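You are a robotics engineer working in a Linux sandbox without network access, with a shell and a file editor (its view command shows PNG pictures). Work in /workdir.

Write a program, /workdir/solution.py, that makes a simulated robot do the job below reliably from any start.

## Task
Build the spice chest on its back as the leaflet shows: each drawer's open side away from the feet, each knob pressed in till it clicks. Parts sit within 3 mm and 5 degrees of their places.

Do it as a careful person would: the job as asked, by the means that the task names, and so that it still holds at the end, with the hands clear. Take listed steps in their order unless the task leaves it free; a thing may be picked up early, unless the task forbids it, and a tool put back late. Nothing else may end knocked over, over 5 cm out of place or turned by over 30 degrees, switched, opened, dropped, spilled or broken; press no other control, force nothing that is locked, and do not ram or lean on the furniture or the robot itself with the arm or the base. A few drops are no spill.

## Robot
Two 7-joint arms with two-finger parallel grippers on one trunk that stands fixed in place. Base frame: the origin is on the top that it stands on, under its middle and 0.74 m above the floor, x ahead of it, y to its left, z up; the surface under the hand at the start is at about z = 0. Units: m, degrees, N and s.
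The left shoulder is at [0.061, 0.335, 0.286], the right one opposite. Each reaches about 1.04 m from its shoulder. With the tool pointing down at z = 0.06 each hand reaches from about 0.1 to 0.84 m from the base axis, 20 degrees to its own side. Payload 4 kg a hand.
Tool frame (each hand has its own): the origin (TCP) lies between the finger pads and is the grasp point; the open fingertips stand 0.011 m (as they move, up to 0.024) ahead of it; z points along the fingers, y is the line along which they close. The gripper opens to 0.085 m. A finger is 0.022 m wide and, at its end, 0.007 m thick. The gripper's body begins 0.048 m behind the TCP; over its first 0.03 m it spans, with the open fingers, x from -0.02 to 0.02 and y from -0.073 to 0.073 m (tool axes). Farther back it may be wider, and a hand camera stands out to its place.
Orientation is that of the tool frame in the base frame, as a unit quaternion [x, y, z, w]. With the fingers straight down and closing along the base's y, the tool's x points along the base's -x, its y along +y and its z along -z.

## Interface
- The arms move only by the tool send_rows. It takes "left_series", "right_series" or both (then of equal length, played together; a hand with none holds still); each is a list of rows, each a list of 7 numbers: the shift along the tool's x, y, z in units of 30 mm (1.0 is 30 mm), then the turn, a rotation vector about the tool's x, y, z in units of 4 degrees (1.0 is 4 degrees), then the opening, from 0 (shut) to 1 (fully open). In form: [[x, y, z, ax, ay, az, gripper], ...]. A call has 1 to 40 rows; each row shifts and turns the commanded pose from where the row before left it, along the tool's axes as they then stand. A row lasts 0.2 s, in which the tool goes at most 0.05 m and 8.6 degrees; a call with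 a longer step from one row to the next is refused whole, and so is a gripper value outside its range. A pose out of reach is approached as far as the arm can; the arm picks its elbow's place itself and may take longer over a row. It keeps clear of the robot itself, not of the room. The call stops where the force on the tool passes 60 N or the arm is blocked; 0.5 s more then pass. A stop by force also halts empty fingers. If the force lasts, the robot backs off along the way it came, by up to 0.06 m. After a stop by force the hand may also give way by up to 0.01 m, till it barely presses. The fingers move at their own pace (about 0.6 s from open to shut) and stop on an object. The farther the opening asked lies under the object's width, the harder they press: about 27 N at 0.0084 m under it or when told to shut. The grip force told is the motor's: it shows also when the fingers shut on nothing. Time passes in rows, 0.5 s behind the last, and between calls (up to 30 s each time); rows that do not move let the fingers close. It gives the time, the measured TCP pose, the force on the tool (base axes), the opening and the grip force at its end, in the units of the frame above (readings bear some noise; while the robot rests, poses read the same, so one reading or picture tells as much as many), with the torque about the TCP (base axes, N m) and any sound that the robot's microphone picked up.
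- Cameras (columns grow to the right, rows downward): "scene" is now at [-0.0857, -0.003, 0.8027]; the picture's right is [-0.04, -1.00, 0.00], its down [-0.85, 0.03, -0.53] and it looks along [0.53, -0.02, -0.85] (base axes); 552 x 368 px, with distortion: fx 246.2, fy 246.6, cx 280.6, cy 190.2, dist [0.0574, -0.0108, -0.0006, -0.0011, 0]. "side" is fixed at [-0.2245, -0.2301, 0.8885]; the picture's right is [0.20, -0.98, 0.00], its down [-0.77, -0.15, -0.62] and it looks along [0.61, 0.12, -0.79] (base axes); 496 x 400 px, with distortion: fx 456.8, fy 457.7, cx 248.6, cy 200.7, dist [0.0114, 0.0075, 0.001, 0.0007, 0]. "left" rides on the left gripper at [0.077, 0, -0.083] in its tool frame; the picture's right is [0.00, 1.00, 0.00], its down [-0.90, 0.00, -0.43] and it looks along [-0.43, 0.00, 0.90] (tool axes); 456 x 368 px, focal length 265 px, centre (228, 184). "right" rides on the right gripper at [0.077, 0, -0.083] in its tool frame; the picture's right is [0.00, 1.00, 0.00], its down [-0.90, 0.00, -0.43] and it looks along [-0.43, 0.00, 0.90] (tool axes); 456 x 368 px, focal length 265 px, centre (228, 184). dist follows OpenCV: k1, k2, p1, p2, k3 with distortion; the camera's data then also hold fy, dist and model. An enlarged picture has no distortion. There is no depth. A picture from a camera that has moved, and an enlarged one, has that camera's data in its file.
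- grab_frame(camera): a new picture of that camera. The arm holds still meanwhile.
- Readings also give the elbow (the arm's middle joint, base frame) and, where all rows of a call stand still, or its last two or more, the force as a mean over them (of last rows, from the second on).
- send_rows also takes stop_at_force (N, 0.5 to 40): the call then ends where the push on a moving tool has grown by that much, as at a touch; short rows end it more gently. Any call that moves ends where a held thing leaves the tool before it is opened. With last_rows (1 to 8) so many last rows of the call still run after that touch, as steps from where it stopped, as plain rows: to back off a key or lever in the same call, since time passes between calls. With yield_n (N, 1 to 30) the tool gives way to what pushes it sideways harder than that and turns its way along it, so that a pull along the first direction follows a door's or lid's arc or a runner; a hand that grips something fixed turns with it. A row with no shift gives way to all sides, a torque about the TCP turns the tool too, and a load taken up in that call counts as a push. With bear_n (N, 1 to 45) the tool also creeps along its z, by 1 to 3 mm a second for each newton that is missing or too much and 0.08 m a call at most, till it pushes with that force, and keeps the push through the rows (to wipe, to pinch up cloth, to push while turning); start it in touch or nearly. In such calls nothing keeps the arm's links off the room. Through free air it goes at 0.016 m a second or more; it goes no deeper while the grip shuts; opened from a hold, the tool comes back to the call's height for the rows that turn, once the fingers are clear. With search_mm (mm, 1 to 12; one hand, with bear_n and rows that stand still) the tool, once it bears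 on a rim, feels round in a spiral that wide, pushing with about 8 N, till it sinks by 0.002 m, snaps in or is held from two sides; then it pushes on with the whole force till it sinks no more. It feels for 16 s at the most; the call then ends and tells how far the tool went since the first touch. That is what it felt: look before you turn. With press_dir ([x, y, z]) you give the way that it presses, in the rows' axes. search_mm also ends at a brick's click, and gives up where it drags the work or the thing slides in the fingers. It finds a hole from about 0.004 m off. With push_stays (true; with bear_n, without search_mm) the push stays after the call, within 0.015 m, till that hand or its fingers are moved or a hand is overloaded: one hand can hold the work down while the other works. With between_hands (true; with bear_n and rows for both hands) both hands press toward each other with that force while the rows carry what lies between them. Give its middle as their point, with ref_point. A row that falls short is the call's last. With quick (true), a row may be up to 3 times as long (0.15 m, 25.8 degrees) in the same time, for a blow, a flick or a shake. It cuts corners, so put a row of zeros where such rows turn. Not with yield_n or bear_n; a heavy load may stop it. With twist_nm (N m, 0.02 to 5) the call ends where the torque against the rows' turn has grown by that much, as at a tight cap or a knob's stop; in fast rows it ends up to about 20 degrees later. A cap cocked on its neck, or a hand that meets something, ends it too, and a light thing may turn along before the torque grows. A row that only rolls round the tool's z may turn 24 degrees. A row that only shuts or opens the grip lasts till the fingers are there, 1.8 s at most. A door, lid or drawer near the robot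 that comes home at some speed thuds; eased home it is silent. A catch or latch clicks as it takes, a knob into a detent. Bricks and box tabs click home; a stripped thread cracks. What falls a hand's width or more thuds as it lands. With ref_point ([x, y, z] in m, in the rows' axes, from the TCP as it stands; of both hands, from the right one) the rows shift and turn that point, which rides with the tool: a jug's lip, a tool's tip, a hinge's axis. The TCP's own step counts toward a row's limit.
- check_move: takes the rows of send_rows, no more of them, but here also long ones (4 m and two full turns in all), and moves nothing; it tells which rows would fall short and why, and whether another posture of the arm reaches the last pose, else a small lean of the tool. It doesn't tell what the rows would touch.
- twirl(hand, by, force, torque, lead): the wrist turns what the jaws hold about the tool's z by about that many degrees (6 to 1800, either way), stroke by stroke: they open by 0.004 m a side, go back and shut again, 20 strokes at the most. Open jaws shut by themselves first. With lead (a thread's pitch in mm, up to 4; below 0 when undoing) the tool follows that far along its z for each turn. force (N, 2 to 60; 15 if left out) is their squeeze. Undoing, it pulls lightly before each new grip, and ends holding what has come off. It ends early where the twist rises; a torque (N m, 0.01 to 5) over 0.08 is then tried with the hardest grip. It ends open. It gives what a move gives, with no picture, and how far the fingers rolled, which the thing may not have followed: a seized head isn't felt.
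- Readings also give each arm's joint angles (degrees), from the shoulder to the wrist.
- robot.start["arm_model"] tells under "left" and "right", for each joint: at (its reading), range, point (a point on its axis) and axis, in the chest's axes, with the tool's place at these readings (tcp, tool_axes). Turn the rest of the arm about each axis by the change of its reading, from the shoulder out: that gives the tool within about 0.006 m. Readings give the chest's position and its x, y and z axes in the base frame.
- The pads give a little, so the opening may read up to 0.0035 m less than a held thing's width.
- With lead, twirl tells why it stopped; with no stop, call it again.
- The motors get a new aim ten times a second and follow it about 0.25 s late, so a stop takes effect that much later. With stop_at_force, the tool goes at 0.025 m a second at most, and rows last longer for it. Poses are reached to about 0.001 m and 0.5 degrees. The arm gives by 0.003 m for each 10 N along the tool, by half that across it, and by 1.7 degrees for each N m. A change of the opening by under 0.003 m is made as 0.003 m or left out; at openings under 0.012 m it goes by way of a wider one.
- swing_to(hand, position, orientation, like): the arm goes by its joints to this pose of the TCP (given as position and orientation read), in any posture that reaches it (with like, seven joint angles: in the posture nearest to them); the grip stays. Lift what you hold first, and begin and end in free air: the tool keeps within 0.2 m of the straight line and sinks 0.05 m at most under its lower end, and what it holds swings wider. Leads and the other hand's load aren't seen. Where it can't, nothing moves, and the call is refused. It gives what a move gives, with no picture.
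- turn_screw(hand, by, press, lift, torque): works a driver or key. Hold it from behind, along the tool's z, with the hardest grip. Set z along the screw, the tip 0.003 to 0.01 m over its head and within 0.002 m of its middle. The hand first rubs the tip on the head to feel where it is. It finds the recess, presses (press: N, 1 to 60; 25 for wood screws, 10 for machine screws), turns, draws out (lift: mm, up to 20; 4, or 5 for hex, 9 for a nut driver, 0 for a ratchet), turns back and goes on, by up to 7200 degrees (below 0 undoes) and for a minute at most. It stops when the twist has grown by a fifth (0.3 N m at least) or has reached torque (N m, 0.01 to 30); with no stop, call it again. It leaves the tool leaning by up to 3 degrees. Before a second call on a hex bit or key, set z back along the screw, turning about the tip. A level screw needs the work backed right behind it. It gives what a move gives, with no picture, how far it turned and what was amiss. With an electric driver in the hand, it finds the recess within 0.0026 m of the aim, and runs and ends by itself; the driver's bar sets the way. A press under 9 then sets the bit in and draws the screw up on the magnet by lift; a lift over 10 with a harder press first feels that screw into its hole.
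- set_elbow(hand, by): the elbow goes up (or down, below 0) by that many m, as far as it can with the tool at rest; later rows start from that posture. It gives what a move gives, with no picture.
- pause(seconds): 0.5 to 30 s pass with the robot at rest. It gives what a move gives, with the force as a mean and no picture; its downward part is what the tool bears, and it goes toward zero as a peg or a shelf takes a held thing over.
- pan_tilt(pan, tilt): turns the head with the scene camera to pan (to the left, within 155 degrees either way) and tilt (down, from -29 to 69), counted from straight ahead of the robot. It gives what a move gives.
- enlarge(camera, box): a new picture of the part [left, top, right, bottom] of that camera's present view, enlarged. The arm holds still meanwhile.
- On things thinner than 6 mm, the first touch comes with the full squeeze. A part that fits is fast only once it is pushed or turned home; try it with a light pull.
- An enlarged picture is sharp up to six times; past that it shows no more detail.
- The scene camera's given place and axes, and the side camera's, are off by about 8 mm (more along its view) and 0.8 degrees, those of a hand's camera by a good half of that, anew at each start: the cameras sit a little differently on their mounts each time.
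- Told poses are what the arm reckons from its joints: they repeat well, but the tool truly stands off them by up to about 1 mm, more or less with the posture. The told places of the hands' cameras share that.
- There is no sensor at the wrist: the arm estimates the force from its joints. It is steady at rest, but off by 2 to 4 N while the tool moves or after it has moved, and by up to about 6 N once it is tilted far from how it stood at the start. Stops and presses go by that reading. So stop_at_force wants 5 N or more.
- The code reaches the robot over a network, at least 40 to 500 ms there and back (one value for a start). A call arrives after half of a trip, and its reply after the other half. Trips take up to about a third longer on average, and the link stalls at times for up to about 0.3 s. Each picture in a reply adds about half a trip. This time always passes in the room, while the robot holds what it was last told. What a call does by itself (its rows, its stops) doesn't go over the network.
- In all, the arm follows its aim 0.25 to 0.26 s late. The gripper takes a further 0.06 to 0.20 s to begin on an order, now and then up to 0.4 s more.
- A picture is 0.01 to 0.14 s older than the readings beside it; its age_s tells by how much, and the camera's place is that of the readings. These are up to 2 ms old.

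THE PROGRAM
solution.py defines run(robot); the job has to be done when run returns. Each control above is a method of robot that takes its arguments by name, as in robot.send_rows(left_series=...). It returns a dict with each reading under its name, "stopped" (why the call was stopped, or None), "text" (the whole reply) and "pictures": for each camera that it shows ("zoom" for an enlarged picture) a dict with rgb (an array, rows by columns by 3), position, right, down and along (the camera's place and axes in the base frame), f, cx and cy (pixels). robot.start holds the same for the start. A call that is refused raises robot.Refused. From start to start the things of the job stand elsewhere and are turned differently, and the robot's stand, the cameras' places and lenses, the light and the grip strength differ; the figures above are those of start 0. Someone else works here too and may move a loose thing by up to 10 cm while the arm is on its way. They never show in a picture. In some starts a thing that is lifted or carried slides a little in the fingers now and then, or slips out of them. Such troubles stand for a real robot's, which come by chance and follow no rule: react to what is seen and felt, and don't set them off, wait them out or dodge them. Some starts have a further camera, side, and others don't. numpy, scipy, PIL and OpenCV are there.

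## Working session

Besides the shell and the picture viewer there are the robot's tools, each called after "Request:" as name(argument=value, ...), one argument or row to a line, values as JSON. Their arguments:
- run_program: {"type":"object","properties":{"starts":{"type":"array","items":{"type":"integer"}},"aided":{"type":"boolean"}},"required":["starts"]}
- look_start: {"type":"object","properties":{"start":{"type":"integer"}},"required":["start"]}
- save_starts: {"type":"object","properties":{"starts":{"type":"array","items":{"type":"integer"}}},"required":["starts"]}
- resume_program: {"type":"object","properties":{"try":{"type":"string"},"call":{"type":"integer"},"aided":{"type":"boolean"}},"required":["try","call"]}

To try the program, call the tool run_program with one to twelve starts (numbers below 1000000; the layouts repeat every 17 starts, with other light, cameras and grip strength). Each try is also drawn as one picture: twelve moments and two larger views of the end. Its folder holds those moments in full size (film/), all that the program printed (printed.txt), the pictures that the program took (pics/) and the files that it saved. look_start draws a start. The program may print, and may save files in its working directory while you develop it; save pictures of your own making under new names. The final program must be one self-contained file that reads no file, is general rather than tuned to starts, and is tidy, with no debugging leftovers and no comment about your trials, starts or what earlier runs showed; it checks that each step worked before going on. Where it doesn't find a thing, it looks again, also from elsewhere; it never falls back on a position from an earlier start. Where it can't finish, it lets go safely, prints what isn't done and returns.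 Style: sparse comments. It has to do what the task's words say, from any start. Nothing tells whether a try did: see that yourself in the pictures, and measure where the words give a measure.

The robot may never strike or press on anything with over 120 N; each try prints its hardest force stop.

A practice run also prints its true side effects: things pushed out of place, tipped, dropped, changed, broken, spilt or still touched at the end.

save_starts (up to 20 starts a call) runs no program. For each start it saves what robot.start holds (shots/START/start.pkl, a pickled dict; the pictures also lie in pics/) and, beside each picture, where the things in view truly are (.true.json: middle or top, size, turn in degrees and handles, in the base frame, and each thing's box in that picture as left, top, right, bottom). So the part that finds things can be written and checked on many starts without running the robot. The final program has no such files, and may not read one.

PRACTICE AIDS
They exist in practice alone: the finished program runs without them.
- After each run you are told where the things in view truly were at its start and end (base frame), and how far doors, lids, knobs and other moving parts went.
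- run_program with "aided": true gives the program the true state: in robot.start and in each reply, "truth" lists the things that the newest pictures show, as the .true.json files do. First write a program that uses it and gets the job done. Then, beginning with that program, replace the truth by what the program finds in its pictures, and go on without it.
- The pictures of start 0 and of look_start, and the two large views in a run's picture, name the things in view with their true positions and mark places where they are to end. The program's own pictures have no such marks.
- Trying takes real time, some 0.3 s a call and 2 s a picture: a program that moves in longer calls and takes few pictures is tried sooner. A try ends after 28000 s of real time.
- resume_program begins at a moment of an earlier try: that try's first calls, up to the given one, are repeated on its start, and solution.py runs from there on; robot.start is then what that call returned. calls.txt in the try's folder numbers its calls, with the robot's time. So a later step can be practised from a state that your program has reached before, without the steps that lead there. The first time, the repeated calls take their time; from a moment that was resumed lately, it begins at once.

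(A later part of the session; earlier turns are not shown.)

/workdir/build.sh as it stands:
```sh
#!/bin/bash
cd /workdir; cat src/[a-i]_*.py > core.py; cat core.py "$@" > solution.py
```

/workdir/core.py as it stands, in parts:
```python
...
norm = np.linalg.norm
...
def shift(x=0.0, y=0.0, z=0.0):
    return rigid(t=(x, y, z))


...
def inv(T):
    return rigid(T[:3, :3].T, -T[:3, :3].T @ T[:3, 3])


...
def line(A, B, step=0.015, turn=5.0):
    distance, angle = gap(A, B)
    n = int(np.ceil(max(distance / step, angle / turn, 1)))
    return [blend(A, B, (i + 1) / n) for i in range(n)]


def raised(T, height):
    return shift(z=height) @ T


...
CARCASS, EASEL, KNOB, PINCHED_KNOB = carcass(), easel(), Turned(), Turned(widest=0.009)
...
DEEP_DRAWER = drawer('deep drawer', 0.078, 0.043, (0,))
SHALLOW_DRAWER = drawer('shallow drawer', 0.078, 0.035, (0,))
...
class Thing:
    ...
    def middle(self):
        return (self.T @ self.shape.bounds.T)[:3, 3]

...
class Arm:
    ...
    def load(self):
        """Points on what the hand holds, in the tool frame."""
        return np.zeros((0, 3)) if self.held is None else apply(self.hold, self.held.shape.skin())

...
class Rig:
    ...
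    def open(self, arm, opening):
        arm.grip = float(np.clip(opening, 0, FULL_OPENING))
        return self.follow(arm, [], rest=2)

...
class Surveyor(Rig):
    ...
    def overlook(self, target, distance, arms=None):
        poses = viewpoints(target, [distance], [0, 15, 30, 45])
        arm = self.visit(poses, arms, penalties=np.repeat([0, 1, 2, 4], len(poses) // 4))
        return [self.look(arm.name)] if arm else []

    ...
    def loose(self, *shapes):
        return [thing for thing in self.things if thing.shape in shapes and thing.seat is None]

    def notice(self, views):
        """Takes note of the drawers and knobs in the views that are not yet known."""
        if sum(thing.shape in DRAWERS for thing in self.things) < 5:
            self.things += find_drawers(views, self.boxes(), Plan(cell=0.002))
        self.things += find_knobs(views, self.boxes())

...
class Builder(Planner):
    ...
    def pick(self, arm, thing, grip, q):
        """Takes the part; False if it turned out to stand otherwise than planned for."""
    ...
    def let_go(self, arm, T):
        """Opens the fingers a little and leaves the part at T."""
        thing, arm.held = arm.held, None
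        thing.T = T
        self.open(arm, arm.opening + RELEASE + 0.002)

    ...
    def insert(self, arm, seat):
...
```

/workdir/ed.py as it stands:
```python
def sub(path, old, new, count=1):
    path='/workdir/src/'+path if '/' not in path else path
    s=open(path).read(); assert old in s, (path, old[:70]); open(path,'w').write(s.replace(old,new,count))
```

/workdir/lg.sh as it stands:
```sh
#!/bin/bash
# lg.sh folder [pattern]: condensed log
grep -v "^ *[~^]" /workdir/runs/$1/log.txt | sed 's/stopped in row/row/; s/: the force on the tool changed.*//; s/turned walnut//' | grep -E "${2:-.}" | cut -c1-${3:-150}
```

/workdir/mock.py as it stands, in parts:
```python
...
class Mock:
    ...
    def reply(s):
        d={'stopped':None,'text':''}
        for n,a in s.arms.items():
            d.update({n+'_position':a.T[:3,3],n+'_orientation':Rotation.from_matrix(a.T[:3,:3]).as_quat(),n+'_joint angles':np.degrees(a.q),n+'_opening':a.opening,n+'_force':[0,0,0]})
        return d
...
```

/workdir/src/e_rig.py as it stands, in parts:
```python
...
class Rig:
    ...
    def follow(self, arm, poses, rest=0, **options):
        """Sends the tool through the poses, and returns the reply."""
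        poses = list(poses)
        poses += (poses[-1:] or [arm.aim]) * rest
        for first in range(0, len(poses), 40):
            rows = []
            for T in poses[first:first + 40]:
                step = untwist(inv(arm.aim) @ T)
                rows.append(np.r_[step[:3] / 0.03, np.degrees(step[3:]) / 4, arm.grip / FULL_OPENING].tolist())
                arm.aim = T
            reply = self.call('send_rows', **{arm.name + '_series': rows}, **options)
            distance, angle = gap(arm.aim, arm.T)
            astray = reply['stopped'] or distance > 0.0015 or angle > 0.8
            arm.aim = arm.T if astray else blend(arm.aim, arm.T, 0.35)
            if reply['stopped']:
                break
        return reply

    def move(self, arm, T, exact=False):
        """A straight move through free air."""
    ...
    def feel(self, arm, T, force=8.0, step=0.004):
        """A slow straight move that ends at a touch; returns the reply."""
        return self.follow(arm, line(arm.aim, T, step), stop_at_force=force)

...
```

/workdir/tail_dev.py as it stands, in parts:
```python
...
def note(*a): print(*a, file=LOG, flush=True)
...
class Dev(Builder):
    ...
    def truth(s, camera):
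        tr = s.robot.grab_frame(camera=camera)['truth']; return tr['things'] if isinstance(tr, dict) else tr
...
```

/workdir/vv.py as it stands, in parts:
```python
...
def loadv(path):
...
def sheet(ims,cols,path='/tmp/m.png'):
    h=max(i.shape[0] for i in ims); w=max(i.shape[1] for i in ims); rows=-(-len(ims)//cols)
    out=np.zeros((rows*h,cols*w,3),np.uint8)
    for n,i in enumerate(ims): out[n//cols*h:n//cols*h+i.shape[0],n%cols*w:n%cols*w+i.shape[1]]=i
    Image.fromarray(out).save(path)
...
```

Request:
run_program(
  starts=[2,0,9,4],
  aided=true,
)

```text
start 2: the program ran to its end; ended at 207 s after 75 calls; force stops 0; side effects: sc shelf1 is still touched; picture: runs/016_start2/film.png
truly, at the start (base frame, m): spice chest carcass middle [0.207, 0.16, 0.047], turned 7.0 degrees; single groove shelf middle [0.435, 0.497, 0.046], turned -82.0 degrees; double groove shelf middle [0.477, 0.502, 0.046], turned -82.0 degrees; wide divider middle [0.387, 0.536, 0.046], turned -82.0 degrees; narrow divider middle [0.399, 0.447, 0.046], turned -82.0 degrees; long drawer box middle [0.175, -0.058, 0.04], turned -104.0 degrees; deep drawer box middle [0.41, 0.113, 0.04], turned 93.0 degrees; deep drawer box middle [0.288, -0.04, 0.04], turned -69.0 degrees; shallow drawer box middle [0.438, -0.05, 0.04], turned 11.0 degrees; shallow drawer box middle [0.375, -0.21, 0.04], turned -78.0 degrees; turned walnut knob middle [0.157, 0.543, 0.008], turned 94.0 degrees; turned walnut knob middle [0.239, 0.361, 0.008], turned -5.0 degrees; turned walnut knob middle [0.385, 0.303, 0.008], turned -56.0 degrees; turned walnut knob middle [0.105, 0.511, 0.008], turned 74.0 degrees; turned walnut knob middle [0.122, 0.423, 0.008], turned -37.0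 degrees; turned walnut knob middle [0.377, 0.357, 0.008], turned 131.0 degrees
truly, at the end (base frame, m): spice chest carcass middle [0.213, 0.161, 0.047], turned 8.0 degrees; single groove shelf middle [0.213, 0.148, 0.148], turned 8.0 degrees; double groove shelf middle [0.477, 0.502, 0.046], turned -82.0 degrees; wide divider middle [0.387, 0.536, 0.046], turned -82.0 degrees; narrow divider middle [0.399, 0.447, 0.046], turned -82.0 degrees; long drawer box middle [0.175, -0.058, 0.04], turned -104.0 degrees; deep drawer box middle [0.41, 0.113, 0.04], turned 93.0 degrees; deep drawer box middle [0.288, -0.04, 0.04], turned -69.0 degrees; shallow drawer box middle [0.438, -0.05, 0.04], turned 11.0 degrees; shallow drawer box middle [0.375, -0.21, 0.04], turned -78.0 degrees; turned walnut knob middle [0.157, 0.543, 0.008], turned 94.0 degrees; turned walnut knob middle [0.239, 0.361, 0.008], turned -5.0 degrees; turned walnut knob middle [0.385, 0.303, 0.008], turned -56.0 degrees; turned walnut knob middle [0.105, 0.511, 0.008], turned 74.0 degrees; turned walnut knob middle [0.122, 0.423, 0.008], turned -37.0 degrees; turned walnut knob middle [0.377, 0.357, 0.008], turned 131.0 degrees
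elf.slide_in)(arm, seat)
    ~~~~~~~~~~~~~~~~~~~~~~~~~~~~~~~~~~~~~~~~~~~~~~~~~~~~~~~~~^^^^^^^^^^^
  File "solution.py", line 1520, in slide_in
    raise Trouble('blocked')
<run_path>.Trouble: blocked

clock 207.1 calls 75 pictures 23

start 0: the program ran to its end; ended at 187 s after 86 calls; force stops 0; side effects: none; picture: runs/016_start0/film.png
truly, at the start (base frame, m): spice chest carcass middle [0.444, 0.035, 0.047], turned 84.0 degrees; single groove shelf middle [0.176, 0.049, 0.046], turned 5.0 degrees; double groove shelf middle [0.172, 0.091, 0.046], turned 5.0 degrees; wide divider middle [0.135, 0.003, 0.046], turned 5.0 degrees; narrow divider middle [0.225, 0.012, 0.046], turned 5.0 degrees; long drawer box middle [0.807, 0.195, 0.04], turned -110.0 degrees; deep drawer box middle [0.681, -0.026, 0.04], turned 61.0 degrees; deep drawer box middle [0.819, -0.051, 0.04], turned 167.0 degrees; shallow drawer box middle [0.641, 0.07, 0.04], turned -178.0 degrees; shallow drawer box middle [0.655, -0.161, 0.04], turned -10.0 degrees; turned walnut knob middle [0.327, -0.124, 0.008], turned -148.0 degrees; turned walnut knob middle [0.136, -0.179, 0.008], turned -98.0 degrees; turned walnut knob middle [0.404, -0.197, 0.008], turned -27.0 degrees; turned walnut knob middle [0.286, -0.066, 0.008], turned -134.0 degrees; turned walnut knob middle [0.222, 0.157, 0.008], turned -122.0 degrees; turned walnut knob middle [0.096, -0.159, 0.008], turned -6.0 degrees
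truly, at the end (base frame, m): spice chest carcass middle [0.444, 0.035, 0.047], turned 84.0 degrees; single groove shelf middle [0.183, 0.03, 0.051], turned 6.0 degrees; double groove shelf middle [0.172, 0.091, 0.046], turned 6.0 degrees; wide divider middle [0.136, 0.0, 0.046], turned 6.0 degrees; narrow divider middle [0.225, 0.009, 0.046], turned 6.0 degrees; long drawer box middle [0.807, 0.195, 0.04], turned -110.0 degrees; deep drawer box middle [0.681, -0.026, 0.04], turned 61.0 degrees; deep drawer box middle [0.819, -0.051, 0.04], turned 167.0 degrees; shallow drawer box middle [0.641, 0.07, 0.04], turned -178.0 degrees; shallow drawer box middle [0.655, -0.161, 0.04], turned -10.0 degrees; turned walnut knob middle [0.327, -0.124, 0.008], turned -148.0 degrees; turned walnut knob middle [0.136, -0.179, 0.008], turned -98.0 degrees; turned walnut knob middle [0.404, -0.197, 0.008], turned -27.0 degrees; turned walnut knob middle [0.286, -0.066, 0.008], turned -134.0 degrees; turned walnut knob middle [0.222, 0.157, 0.008], turned -122.0 degrees; turned walnut knob middle [0.096, -0.159, 0.008], turned -6.0 degrees
^^^^^^^^^^
  File "solution.py", line 1625, in install
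    self.recover()
    ~~~~~~~~~~~~^^
  File "solution.py", line 1600, in recover
    raise Trouble('board lost')
<run_path>.Trouble: board lost

clock 186.6 calls 86 pictures 26

start 9: the program ran to its end; ended at 993 s after 524 calls; force stops 0; side effects: none; picture: runs/016_start9/film.png
truly, at the start (base frame, m): spice chest carcass middle [0.564, -0.091, 0.047], turned 93.0 degrees; single groove shelf middle [0.258, -0.028, 0.046], turned -1.0 degrees; double groove shelf middle [0.259, 0.014, 0.046], turned -1.0 degrees; wide divider middle [0.212, -0.069, 0.046], turned -1.0 degrees; narrow divider middle [0.302, -0.07, 0.046], turned -1.0 degrees; long drawer box middle [0.754, -0.159, 0.04], turned -94.0 degrees; deep drawer box middle [0.409, 0.097, 0.04], turned 177.0 degrees; deep drawer box middle [0.896, -0.094, 0.04], turned -35.0 degrees; shallow drawer box middle [0.747, 0.004, 0.04], turned 132.0 degrees; shallow drawer box middle [0.889, 0.082, 0.04], turned 102.0 degrees; turned walnut knob middle [0.36, -0.146, 0.008], turned -149.0 degrees; turned walnut knob middle [0.386, -0.26, 0.008], turned -53.0 degrees; turned walnut knob middle [0.373, -0.196, 0.008], turned -30.0 degrees; turned walnut knob middle [0.406, -0.238, 0.008], turned 86.0 degrees; turned walnut knob middle [0.381, 0.046, 0.008], turned 95.0 degrees; turned walnut knob middle [0.607, -0.252, 0.008], turned 121.0 degrees
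truly, at the end (base frame, m): spice chest carcass middle [0.565, -0.091, 0.047], turned 93.0 degrees; single groove shelf middle [0.578, -0.091, 0.046], turned 93.0 degrees; double groove shelf middle [0.526, -0.093, 0.046], turned 93.0 degrees; wide divider middle [0.552, -0.092, 0.046], turned 3.0 degrees; narrow divider middle [0.504, -0.094, 0.046], turned -177.0 degrees; long drawer box middle [0.608, -0.089, 0.046], turned 92.0 degrees; deep drawer box middle [0.554, -0.135, 0.046], turned 93.0 degrees; deep drawer box middle [0.55, -0.049, 0.046], turned 93.0 degrees; shallow drawer box middle [0.506, -0.137, 0.046], turned 93.0 degrees; shallow drawer box middle [0.503, -0.05, 0.046], turned 93.0 degrees; turned walnut knob middle [0.606, -0.045, 0.093], turned 48.0 degrees; turned walnut knob middle [0.503, -0.05, 0.094], turned 18.0 degrees; turned walnut knob middle [0.55, -0.049, 0.094], turned 33.0 degrees; turned walnut knob middle [0.554, -0.135, 0.093], turned 141.0 degrees; turned walnut knob middle [0.505, -0.137, 0.094], turned -146.0 degrees; turned walnut knob middle [0.61, -0.133, 0.093], turned -163.0 degrees
    return self._answer()
           ~~~~~~~~~~~~^^
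Refused: row 1 steps farther than a row can; nothing moved

clock 993.1 calls 523 pictures 74

start 4: the program ran to its end; ended at 288 s after 130 calls; force stops 0; side effects: sc divider2 is still touched; picture: runs/016_start4/film.png
truly, at the start (base frame, m): spice chest carcass middle [0.296, 0.23, 0.047], turned -90.0 degrees; single groove shelf middle [0.321, 0.496, 0.046], turned -92.0 degrees; double groove shelf middle [0.363, 0.494, 0.046], turned -92.0 degrees; wide divider middle [0.281, 0.542, 0.046], turned -92.0 degrees; narrow divider middle [0.277, 0.453, 0.046], turned -92.0 degrees; long drawer box middle [0.135, 0.012, 0.04], turned -72.0 degrees; deep drawer box middle [0.296, 0.003, 0.04], turned -23.0 degrees; deep drawer box middle [0.51, 0.034, 0.04], turned 14.0 degrees; shallow drawer box middle [0.444, 0.18, 0.04], turned -111.0 degrees; shallow drawer box middle [0.522, -0.121, 0.04], turned 31.0 degrees; turned walnut knob middle [0.187, 0.632, 0.008], turned -50.0 degrees; turned walnut knob middle [0.437, 0.445, 0.008], turned 98.0 degrees; turned walnut knob middle [0.176, 0.312, 0.008], turned -45.0 degrees; turned walnut knob middle [0.094, 0.397, 0.008], turned -158.0 degrees; turned walnut knob middle [0.124, 0.511, 0.008], turned 171.0 degrees; turned walnut knob middle [0.121, 0.593, 0.008], turned 121.0 degrees
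truly, at the end (base frame, m): spice chest carcass middle [0.296, 0.23, 0.047], turned -90.0 degrees; single groove shelf middle [0.282, 0.23, 0.046], turned -90.0 degrees; double groove shelf middle [0.335, 0.23, 0.046], turned -90.0 degrees; wide divider middle [0.309, 0.23, 0.046], turned 0.0 degrees; narrow divider middle [0.357, 0.231, 0.147], turned 0.0 degrees; long drawer box middle [0.135, 0.012, 0.04], turned -72.0 degrees; deep drawer box middle [0.296, 0.003, 0.04], turned -23.0 degrees; deep drawer box middle [0.51, 0.034, 0.04], turned 14.0 degrees; shallow drawer box middle [0.444, 0.18, 0.04], turned -111.0 degrees; shallow drawer box middle [0.522, -0.121, 0.04], turned 31.0 degrees; turned walnut knob middle [0.187, 0.632, 0.008], turned -50.0 degrees; turned walnut knob middle [0.437, 0.445, 0.008], turned 98.0 degrees; turned walnut knob middle [0.176, 0.312, 0.008], turned -45.0 degrees; turned walnut knob middle [0.094, 0.397, 0.008], turned -158.0 degrees; turned walnut knob middle [0.124, 0.511, 0.008], turned 171.0 degrees; turned walnut knob middle [0.121, 0.593, 0.008], turned 121.0 degrees
elf.slide_in)(arm, seat)
    ~~~~~~~~~~~~~~~~~~~~~~~~~~~~~~~~~~~~~~~~~~~~~~~~~~~~~~~~~^^^^^^^^^^^
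  File "solution.py", line 1520, in slide_in
    raise Trouble('blocked')
<run_path>.Trouble: blocked

clock 288.2 calls 130 pictures 29
```

```bash
cd /workdir && echo ==2; ./lg.sh 016_start2 | tail -24 | head -10; echo ==0; ./lg.sh 016_start0 | tail -22 | head -12; echo ==4;  ./lg.sh 016_start4 "hold|above|down|done|chest" | tail -22; echo ==9; ./lg.sh 016_start9 "snap|lost|miss|row|done  knob|REF" 
```

```text
==2
[56 163s] step 0
[56 163s] plan single groove shelf left 0.0 False
[60 180s] sight 0.8667 [-1.28 -0.53 -0.01 -0.01 -0.    0.08]
[65 189s] grip 0.0079 0.008 [ 0.51  0.19  0.35  0.18 -0.15  0.21]
[71 200s] hold 0.9067 [-0.13  0.47 -0.95 -0.01  0.42  0.18]
[71 200s] chest 0.9633 [206.89 160.79   0.17] 7.7442
[73 202s] above single groove shelf [  1.52   1.12 126.  ] 1.0 0
  call 74 send_rows row 9 (left hand)
[74 206s] down 0.0 [-1.42 -0.16 60.9 ] [-0.7 -1.2  1.7]
Traceback (most recent call last):
==0
    self.move(arm, raised(T, lift_of(thing.shape)))
  File "solution.py", line 795, in move
    reply = self.follow(arm, line(arm.aim, T, 0.02), rest=1)
  File "solution.py", line 784, in follow
    reply = self.call('send_rows', **{arm.name + '_series': rows}, **options)
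  File "solution.py", line 764, in call
    raise Slipped(f'the {arm.held.shape.name} slipped out of the {arm.name} hand')
<run_path>.Slipped: the single groove shelf slipped out of the left hand
During handling of the above exception, another exception occurred:
Traceback (most recent call last):
  File "solution.py", line 1706, in run
    b.build()
==4
[71 189s] hold 0.9178 [ 0.58  0.05 -0.2   0.02 -0.58 -0.06]
[71 189s] chest 0.9676 [296.03 230.07   0.12] -90.0559
[73 191s] above single groove shelf [  1.   -0.6 125. ] 0.0 0
[74 197s] down 0.0 [-0.32  1.1  -0.4 ] [-0.8  1.6  2.5]
[77 200s] done single groove shelf [ 0.  -0.6 40. ] 0.0 0
[90 222s] hold 0.9324 [-0.01 -0.12 -0.29 -0.01  0.52 -0.05]
[90 222s] chest 0.9632 [296.33 230.12  -0.21] -90.0301
[92 224s] above double groove shelf [  0.   -0.5 125. ] 0.0 1
[93 229s] down 0.0 [-0.03  0.67 -0.06] [-0.8  2.5  3.1]
[96 232s] done double groove shelf [ 0.  -0.5 40. ] 0.0 0
[107 251s] hold 0.7917 [-1.45  0.24 -0.58  0.06 -0.24  0.23]
[107 251s] chest 0.9615 [296.71 230.12  -0.37] -89.9862
[109 253s] above wide divider [  0.6  -0.  122. ] 0.0 1
[110 259s] down 0.0 [ 0.81 -0.17  2.5 ] [1.  1.4 1.1]
[113 262s] done wide divider [-0.4 -0.  40. ] 0.0 0
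[126 283s] hold 0.8033 [-0.26  0.15 -0.58  0.03  0.4   0.11]
[126 283s] chest 0.9962 [296.82 230.27  -0.18] -89.9324
[128 285s] above narrow divider [ -1.3   0.  126. ] 0.0 0
[129 287s] down 0.0 [ 0.18 -0.15 78.99] [-0.2  0.3  0.9]
==9
[125 257s] plan narrow divider left 0.0 False
[144 292s] above narrow divider [ -1.62  -0.09 125.  ] 0.0 0
[148 300s] done narrow divider [-0.68 -1.14 40.  ] 0.0 0
  call 335 send_rows heard: snap
[338 694s] done  knob [ 0.23  1.08 -9.  ] -16.0 0
  call 363 send_rows heard: snap
[363 736s] down [ 0.5  -0.36 -1.58] [-1.9  3.4 20.3] snap
[368 741s] done  knob [ 0.86 -0.6  -9.  ] -15.0 0
  call 412 send_rows heard: snap
[412 819s] down [ 1.33  0.13 -2.07] [-6.   3.2 18.9] snap
[417 824s] done  knob [ 0.58 -0.38 -9.  ] -72.0 0
  call 443 send_rows heard: snap
[443 866s] down [ 0.22 -1.36 -0.6 ] [-5.1  7.4 31.8] snap
  call 445 send_rows heard: pop
[448 872s] done  knob [-0.6  -0.35 -8.  ] -15.0 0
[491 944s] done  knob [ 0.86 -1.72 -8.  ] -14.0 0
[522 990s] done  knob [ 1.03  0.32 -8.  ] -15.0 0
REFUSED send_rows row 1 steps farther than a row can; nothing moved
    reply = self.follow(arm, rows, rest=1)
    reply = self.call('send_rows', **{arm.name + '_series': rows}, **options)
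Refused: row 1 steps farther than a row can; nothing moved
```

```bash
cd /workdir && cat > /tmp/a.py <<'E'
import sys; sys.path.insert(0,'/workdir')
from vv import *
ims=[]
for r in ('016_start2','016_start0','016_start4'):
    d,c,V=loadv('runs/'+r); ims+=[V[-2].rgb,V[-1].rgb]
sheet(ims[0::2]+ims[1::2],3)
E
python /tmp/a.py
```

```text
(no output)
```

View /tmp/m.png

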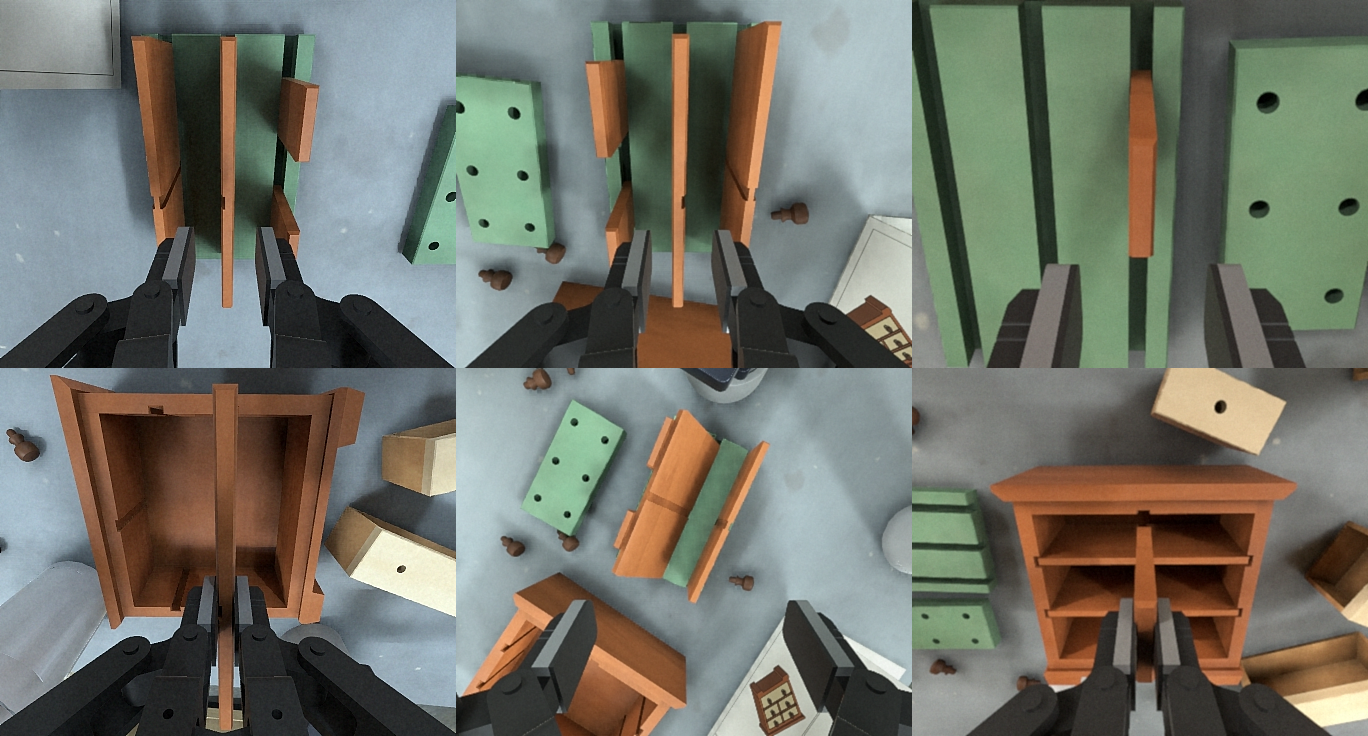

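```bash
cd /workdir && ./lg.sh 016_start9 "down|near|pop" | tail -32; ./lg.sh 016_start0 "call|lost|grip"; tail -5 runs/016_start9/calls.txt; tail -32 runs/016_start9/log.txt | grep "line" | tail -8
```

```text
[331 686s] down [ 0.52 -0.74  0.69] [-4.8  2.5 17.7] 
[332 687s] down [ 0.72 -0.64 -1.71] [-5.9  4.9 18.5] 
[333 689s] down [ 0.72 -0.64 -1.71] [-6.9  5.6 23. ] 
[358 728s] near [ 0.3   0.04 12.22]
[359 729s] near [ 0.1   0.04 10.32]
[361 732s] down [-0.1   0.24  2.22] [2.3 0.4 4.3]
[362 735s] down [ 0.7  -0.06  0.62] [ 1.5  1.5 16.6] 
[363 736s] down [ 0.5  -0.36 -1.58] [-1.9  3.4 20.3] snap
[407 810s] near [-0.27 -0.07 12.53]
[408 812s] near [-0.17 -0.47 10.13]
[410 814s] down [0.43 0.43 1.73] [-2.  -0.3  2.9]
[411 817s] down [ 1.33 -0.27  0.53] [-6.6  1.7 16.2] 
[412 819s] down [ 1.33  0.13 -2.07] [-6.   3.2 18.9] snap
[437 857s] near [ 0.22 -0.06 12.1 ]
[438 858s] near [ 0.12  0.04 10.7 ]
[440 860s] down [-0.18 -0.36  1.5 ] [1.5 0.9 4. ]
[441 863s] down [ 0.02 -1.36 -0.1 ] [-1.6  5.1 19.8] 
[442 865s] down [ 0.22 -1.36 -0.2 ] [-3.5  6.6 25.7] 
[443 866s] down [ 0.22 -1.36 -0.6 ] [-5.1  7.4 31.8] snap
  call 445 send_rows heard: pop
[480 929s] near [-0.2   0.34 11.96]
[481 930s] near [ 0.   -0.06 10.76]
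[483 933s] down [ 0.1  -0.26  2.36] [-1.3 -1.4  3.3]
[484 936s] down [ 0.5  -0.46  0.66] [-2.   0.5 18.1] 
[485 937s] down [ 0.9  -0.66 -1.14] [-3.8  1.1 22.6] 
[486 939s] down [ 0.9  -0.66 -1.84] [-4.7  1.1 26.6] 
[511 975s] near [ 0.36 -0.18 11.89]
[512 976s] near [-0.04  0.72  9.99]
[514 979s] down [-0.34 -0.08  2.99] [1.6 0.6 5.4]
[515 982s] down [-0.04 -0.78 -0.01] [ 3.4  3.8 18.1] 
[516 983s] down [ 0.46 -0.98 -0.81] [-0.1  4.7 23.5] 
[517 984s] down [ 0.46 -0.88 -0.91] [ 0.5  5.2 29.2] 
[67 165s] grip 0.008 0.008 [ 0.39  0.16  0.29 -0.01  0.11 -0.09]
  call 68 send_rows heard: thud row 7 (left hand): the held thing left the tool
[71 170s] lost single groove shelf was [176.6   49.99  45.81] hand [175.8  50.4 235.8] ([0.181, 0.05, 0.046], 6.0, 0)
[80 181s] grip 0.008 0.008 [0.21 0.1  0.43 0.23 0.01 0.09]
  call 81 send_rows row 4 (left hand): the held thing left the tool
[84 185s] lost single groove shelf was [181.82  50.82  45.75] hand [182.   51.  200.1] ([0.183, 0.03, 0.051], 6.0, 36)
Traceback (most recent call last):
  File "solution.py", line 764, in call
Traceback (most recent call last):
<run_path>.Trouble: board lost
519 987.5 s send_rows
520 989.1 s send_rows
521 990.0 s send_rows
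522 990.1 s grab_frame
523 993.1 s send_rows
  File "solution.py", line 911, in park
  File "solution.py", line 890, in travel
  File "solution.py", line 874, in sweep
  File "solution.py", line 784, in follow
  File "solution.py", line 756, in call
  File "solution.py", line 1650, in f
```

```bash
cd /workdir && cat > /tmp/a.py <<'E'
import sys; sys.path.insert(0,'/workdir')
from vv import *
ims=[]
for r in ('016_start2','016_start0'):
    im=np.array(Image.open(f'runs/{r}/film.png').convert('RGB')); ims.append(im[600:])
sheet(ims,1)
E
python /tmp/a.py
```

```text
(no output)
```

View /tmp/m.png

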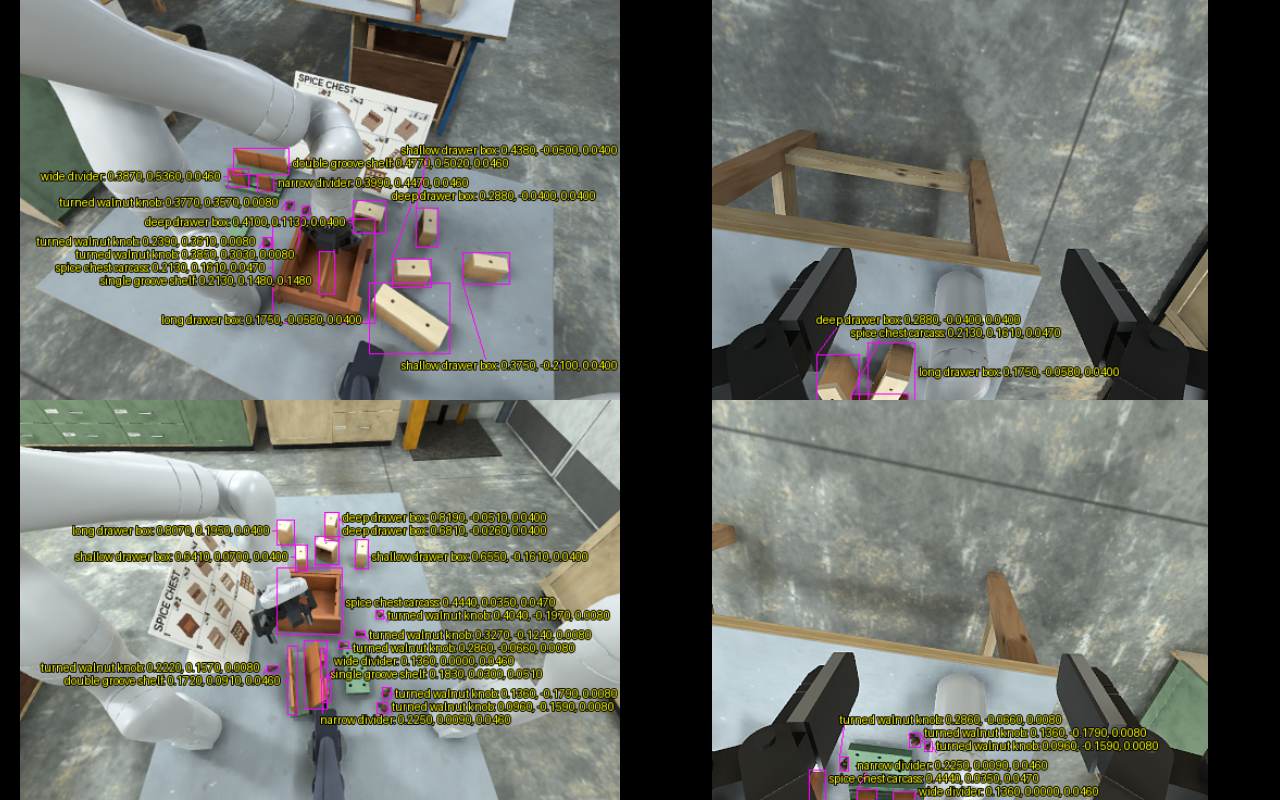

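```bash
cd /workdir && python - <<'E'
from ed import sub
sub('e_rig.py','''        poses += (poses[-1:] or [arm.aim]) * rest
        for first in range(0, len(poses), 40):
            rows = []
            for T in poses[first:first + 40]:
''','''        poses += (poses[-1:] or [arm.aim]) * rest
        while poses:
            rows, poses = [], line(arm.aim, poses[0], 0.045, 8.3) + poses[1:]
            for T in poses[:40]:
''')
sub('e_rig.py','''            if reply['stopped']:
                break
        return reply
''','''            poses = [] if reply['stopped'] else poses[40:]
        return reply
''')
import pickle
print({k:pickle.loads(v)['n'] for k,v in pickle.load(open('/workdir/runs/016_start0/states.pkl','rb')).items()})
E
cat > dev_hook.py <<'E'
def experiment(b):
    def true_of(th,cam,near):
        tr=[t for t in b.truth(cam) if th.shape.name in t['name']]
        return min(tr,key=lambda t:norm(np.array(t['centre'])-near)) if tr else None
    for n in range(16):
        pool=b.loose(DEEP_DRAWER,SHALLOW_DRAWER) if n%2==0 else b.loose(KNOB)
        pool=pool or b.loose(KNOB)
        th=min(pool,key=lambda t:norm(t.middle[:2]-(0.4,-0.15)))
        picks=b.picks(th)
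        if not picks: b.things.remove(th); continue
        _,arm,g,q=picks[0]; t0=None
        try:
            if not b.pick(arm,th,g,q): continue
            t0=b.robot.last['clock']; T0=arm.T; out=[]
            for k in range(4):
                exp=(arm.T@arm.hold@th.shape.bounds.T)[:3,3]; t=true_of(th,arm.name,exp)
                out.append(t and ((np.array(t['centre'])-exp)*1000).round(0).tolist()+[t['tilt']])
                if k<3: b.move(arm,shift(-0.08*(k%2==0)*(k<2),0,0.03*(k<2))@T0)
            note('TRIAL',n,th.shape.name,out,round(b.robot.last['clock']-t0))
            b.feel(arm,th.T@inv(arm.hold),6); b.let_go(arm,th.T); b.move(arm,raised(arm.T,.06))
        except Slipped:
            note('TRIAL',n,th.shape.name,'SLIP',t0 and round(b.robot.last['clock']-t0,1),arm.T[:3,3].round(3),b.robot.last[arm.name+'_finger_force'])
            arm.held=None; b.open(arm,.05); b.move(arm,raised(arm.T,.08)); t=true_of(th,'scene',th.middle); note('   now',t and (t['centre'],t['yaw'],t['tilt']))
            b.things.remove(th); b.notice(b.overlook(th.middle,.33))
experiment(b); raise SystemError
E
echo "016_start0 0" > dev_resume; ./build.sh tail_dev.py
```

```text
{0: 60}
```

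```bash
cd /workdir && ls && cat dev_hook.py && cat dev_resume && wc -l src/* tail_dev.py solution.py
```

```text
build.sh
core.py
dev.py
dev_hook.py
dev_resume
dev_truth
ed.py
ef.py
kin.py
lg.sh
m2.py
m3.py
m4.py
m5.py
m6.py
m_carc.py
mock.py
mont.py
pics
probe_lib.py
rec.py
runs
shots
solution.py
src
start0
summ.py
t_cal.py
t_det.py
t_mock.py
t_plan.py
t_plan2.py
t_prep.py
t_route.py
t_scene.py
tail_collect.py
tail_dev.py
vv.py
def experiment(b):
    def true_of(th,cam,near):
        tr=[t for t in b.truth(cam) if th.shape.name in t['name']]
        return min(tr,key=lambda t:norm(np.array(t['centre'])-near)) if tr else None
    for n in range(16):
        pool=b.loose(DEEP_DRAWER,SHALLOW_DRAWER) if n%2==0 else b.loose(KNOB)
        pool=pool or b.loose(KNOB)
        th=min(pool,key=lambda t:norm(t.middle[:2]-(0.4,-0.15)))
        picks=b.picks(th)
        if not picks: b.things.remove(th); continue
        _,arm,g,q=picks[0]; t0=None
        try:
            if not b.pick(arm,th,g,q): continue
            t0=b.robot.last['clock']; T0=arm.T; out=[]
            for k in range(4):
                exp=(arm.T@arm.hold@th.shape.bounds.T)[:3,3]; t=true_of(th,arm.name,exp)
                out.append(t and ((np.array(t['centre'])-exp)*1000).round(0).tolist()+[t['tilt']])
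                if k<3: b.move(arm,shift(-0.08*(k%2==0)*(k<2),0,0.03*(k<2))@T0)
            note('TRIAL',n,th.shape.name,out,round(b.robot.last['clock']-t0))
            b.feel(arm,th.T@inv(arm.hold),6); b.let_go(arm,th.T); b.move(arm,raised(arm.T,.06))
        except Slipped:
            note('TRIAL',n,th.shape.name,'SLIP',t0 and round(b.robot.last['clock']-t0,1),arm.T[:3,3].round(3),b.robot.last[arm.name+'_finger_force'])
            arm.held=None; b.open(arm,.05); b.move(arm,raised(arm.T,.08)); t=true_of(th,'scene',th.middle); note('   now',t and (t['centre'],t['yaw'],t['tilt']))
            b.things.remove(th); b.notice(b.overlook(th.middle,.33))
experiment(b); raise SystemError
016_start0 0
   114 src/a_geom.py
   192 src/b_shapes.py
   152 src/c_arm.py
   259 src/d_vision.py
   217 src/e_rig.py
   163 src/f_find.py
   161 src/g_survey.py
   149 src/h_grip.py
   230 src/i_build.py
    77 tail_dev.py
  1714 solution.py
  3428 total
```

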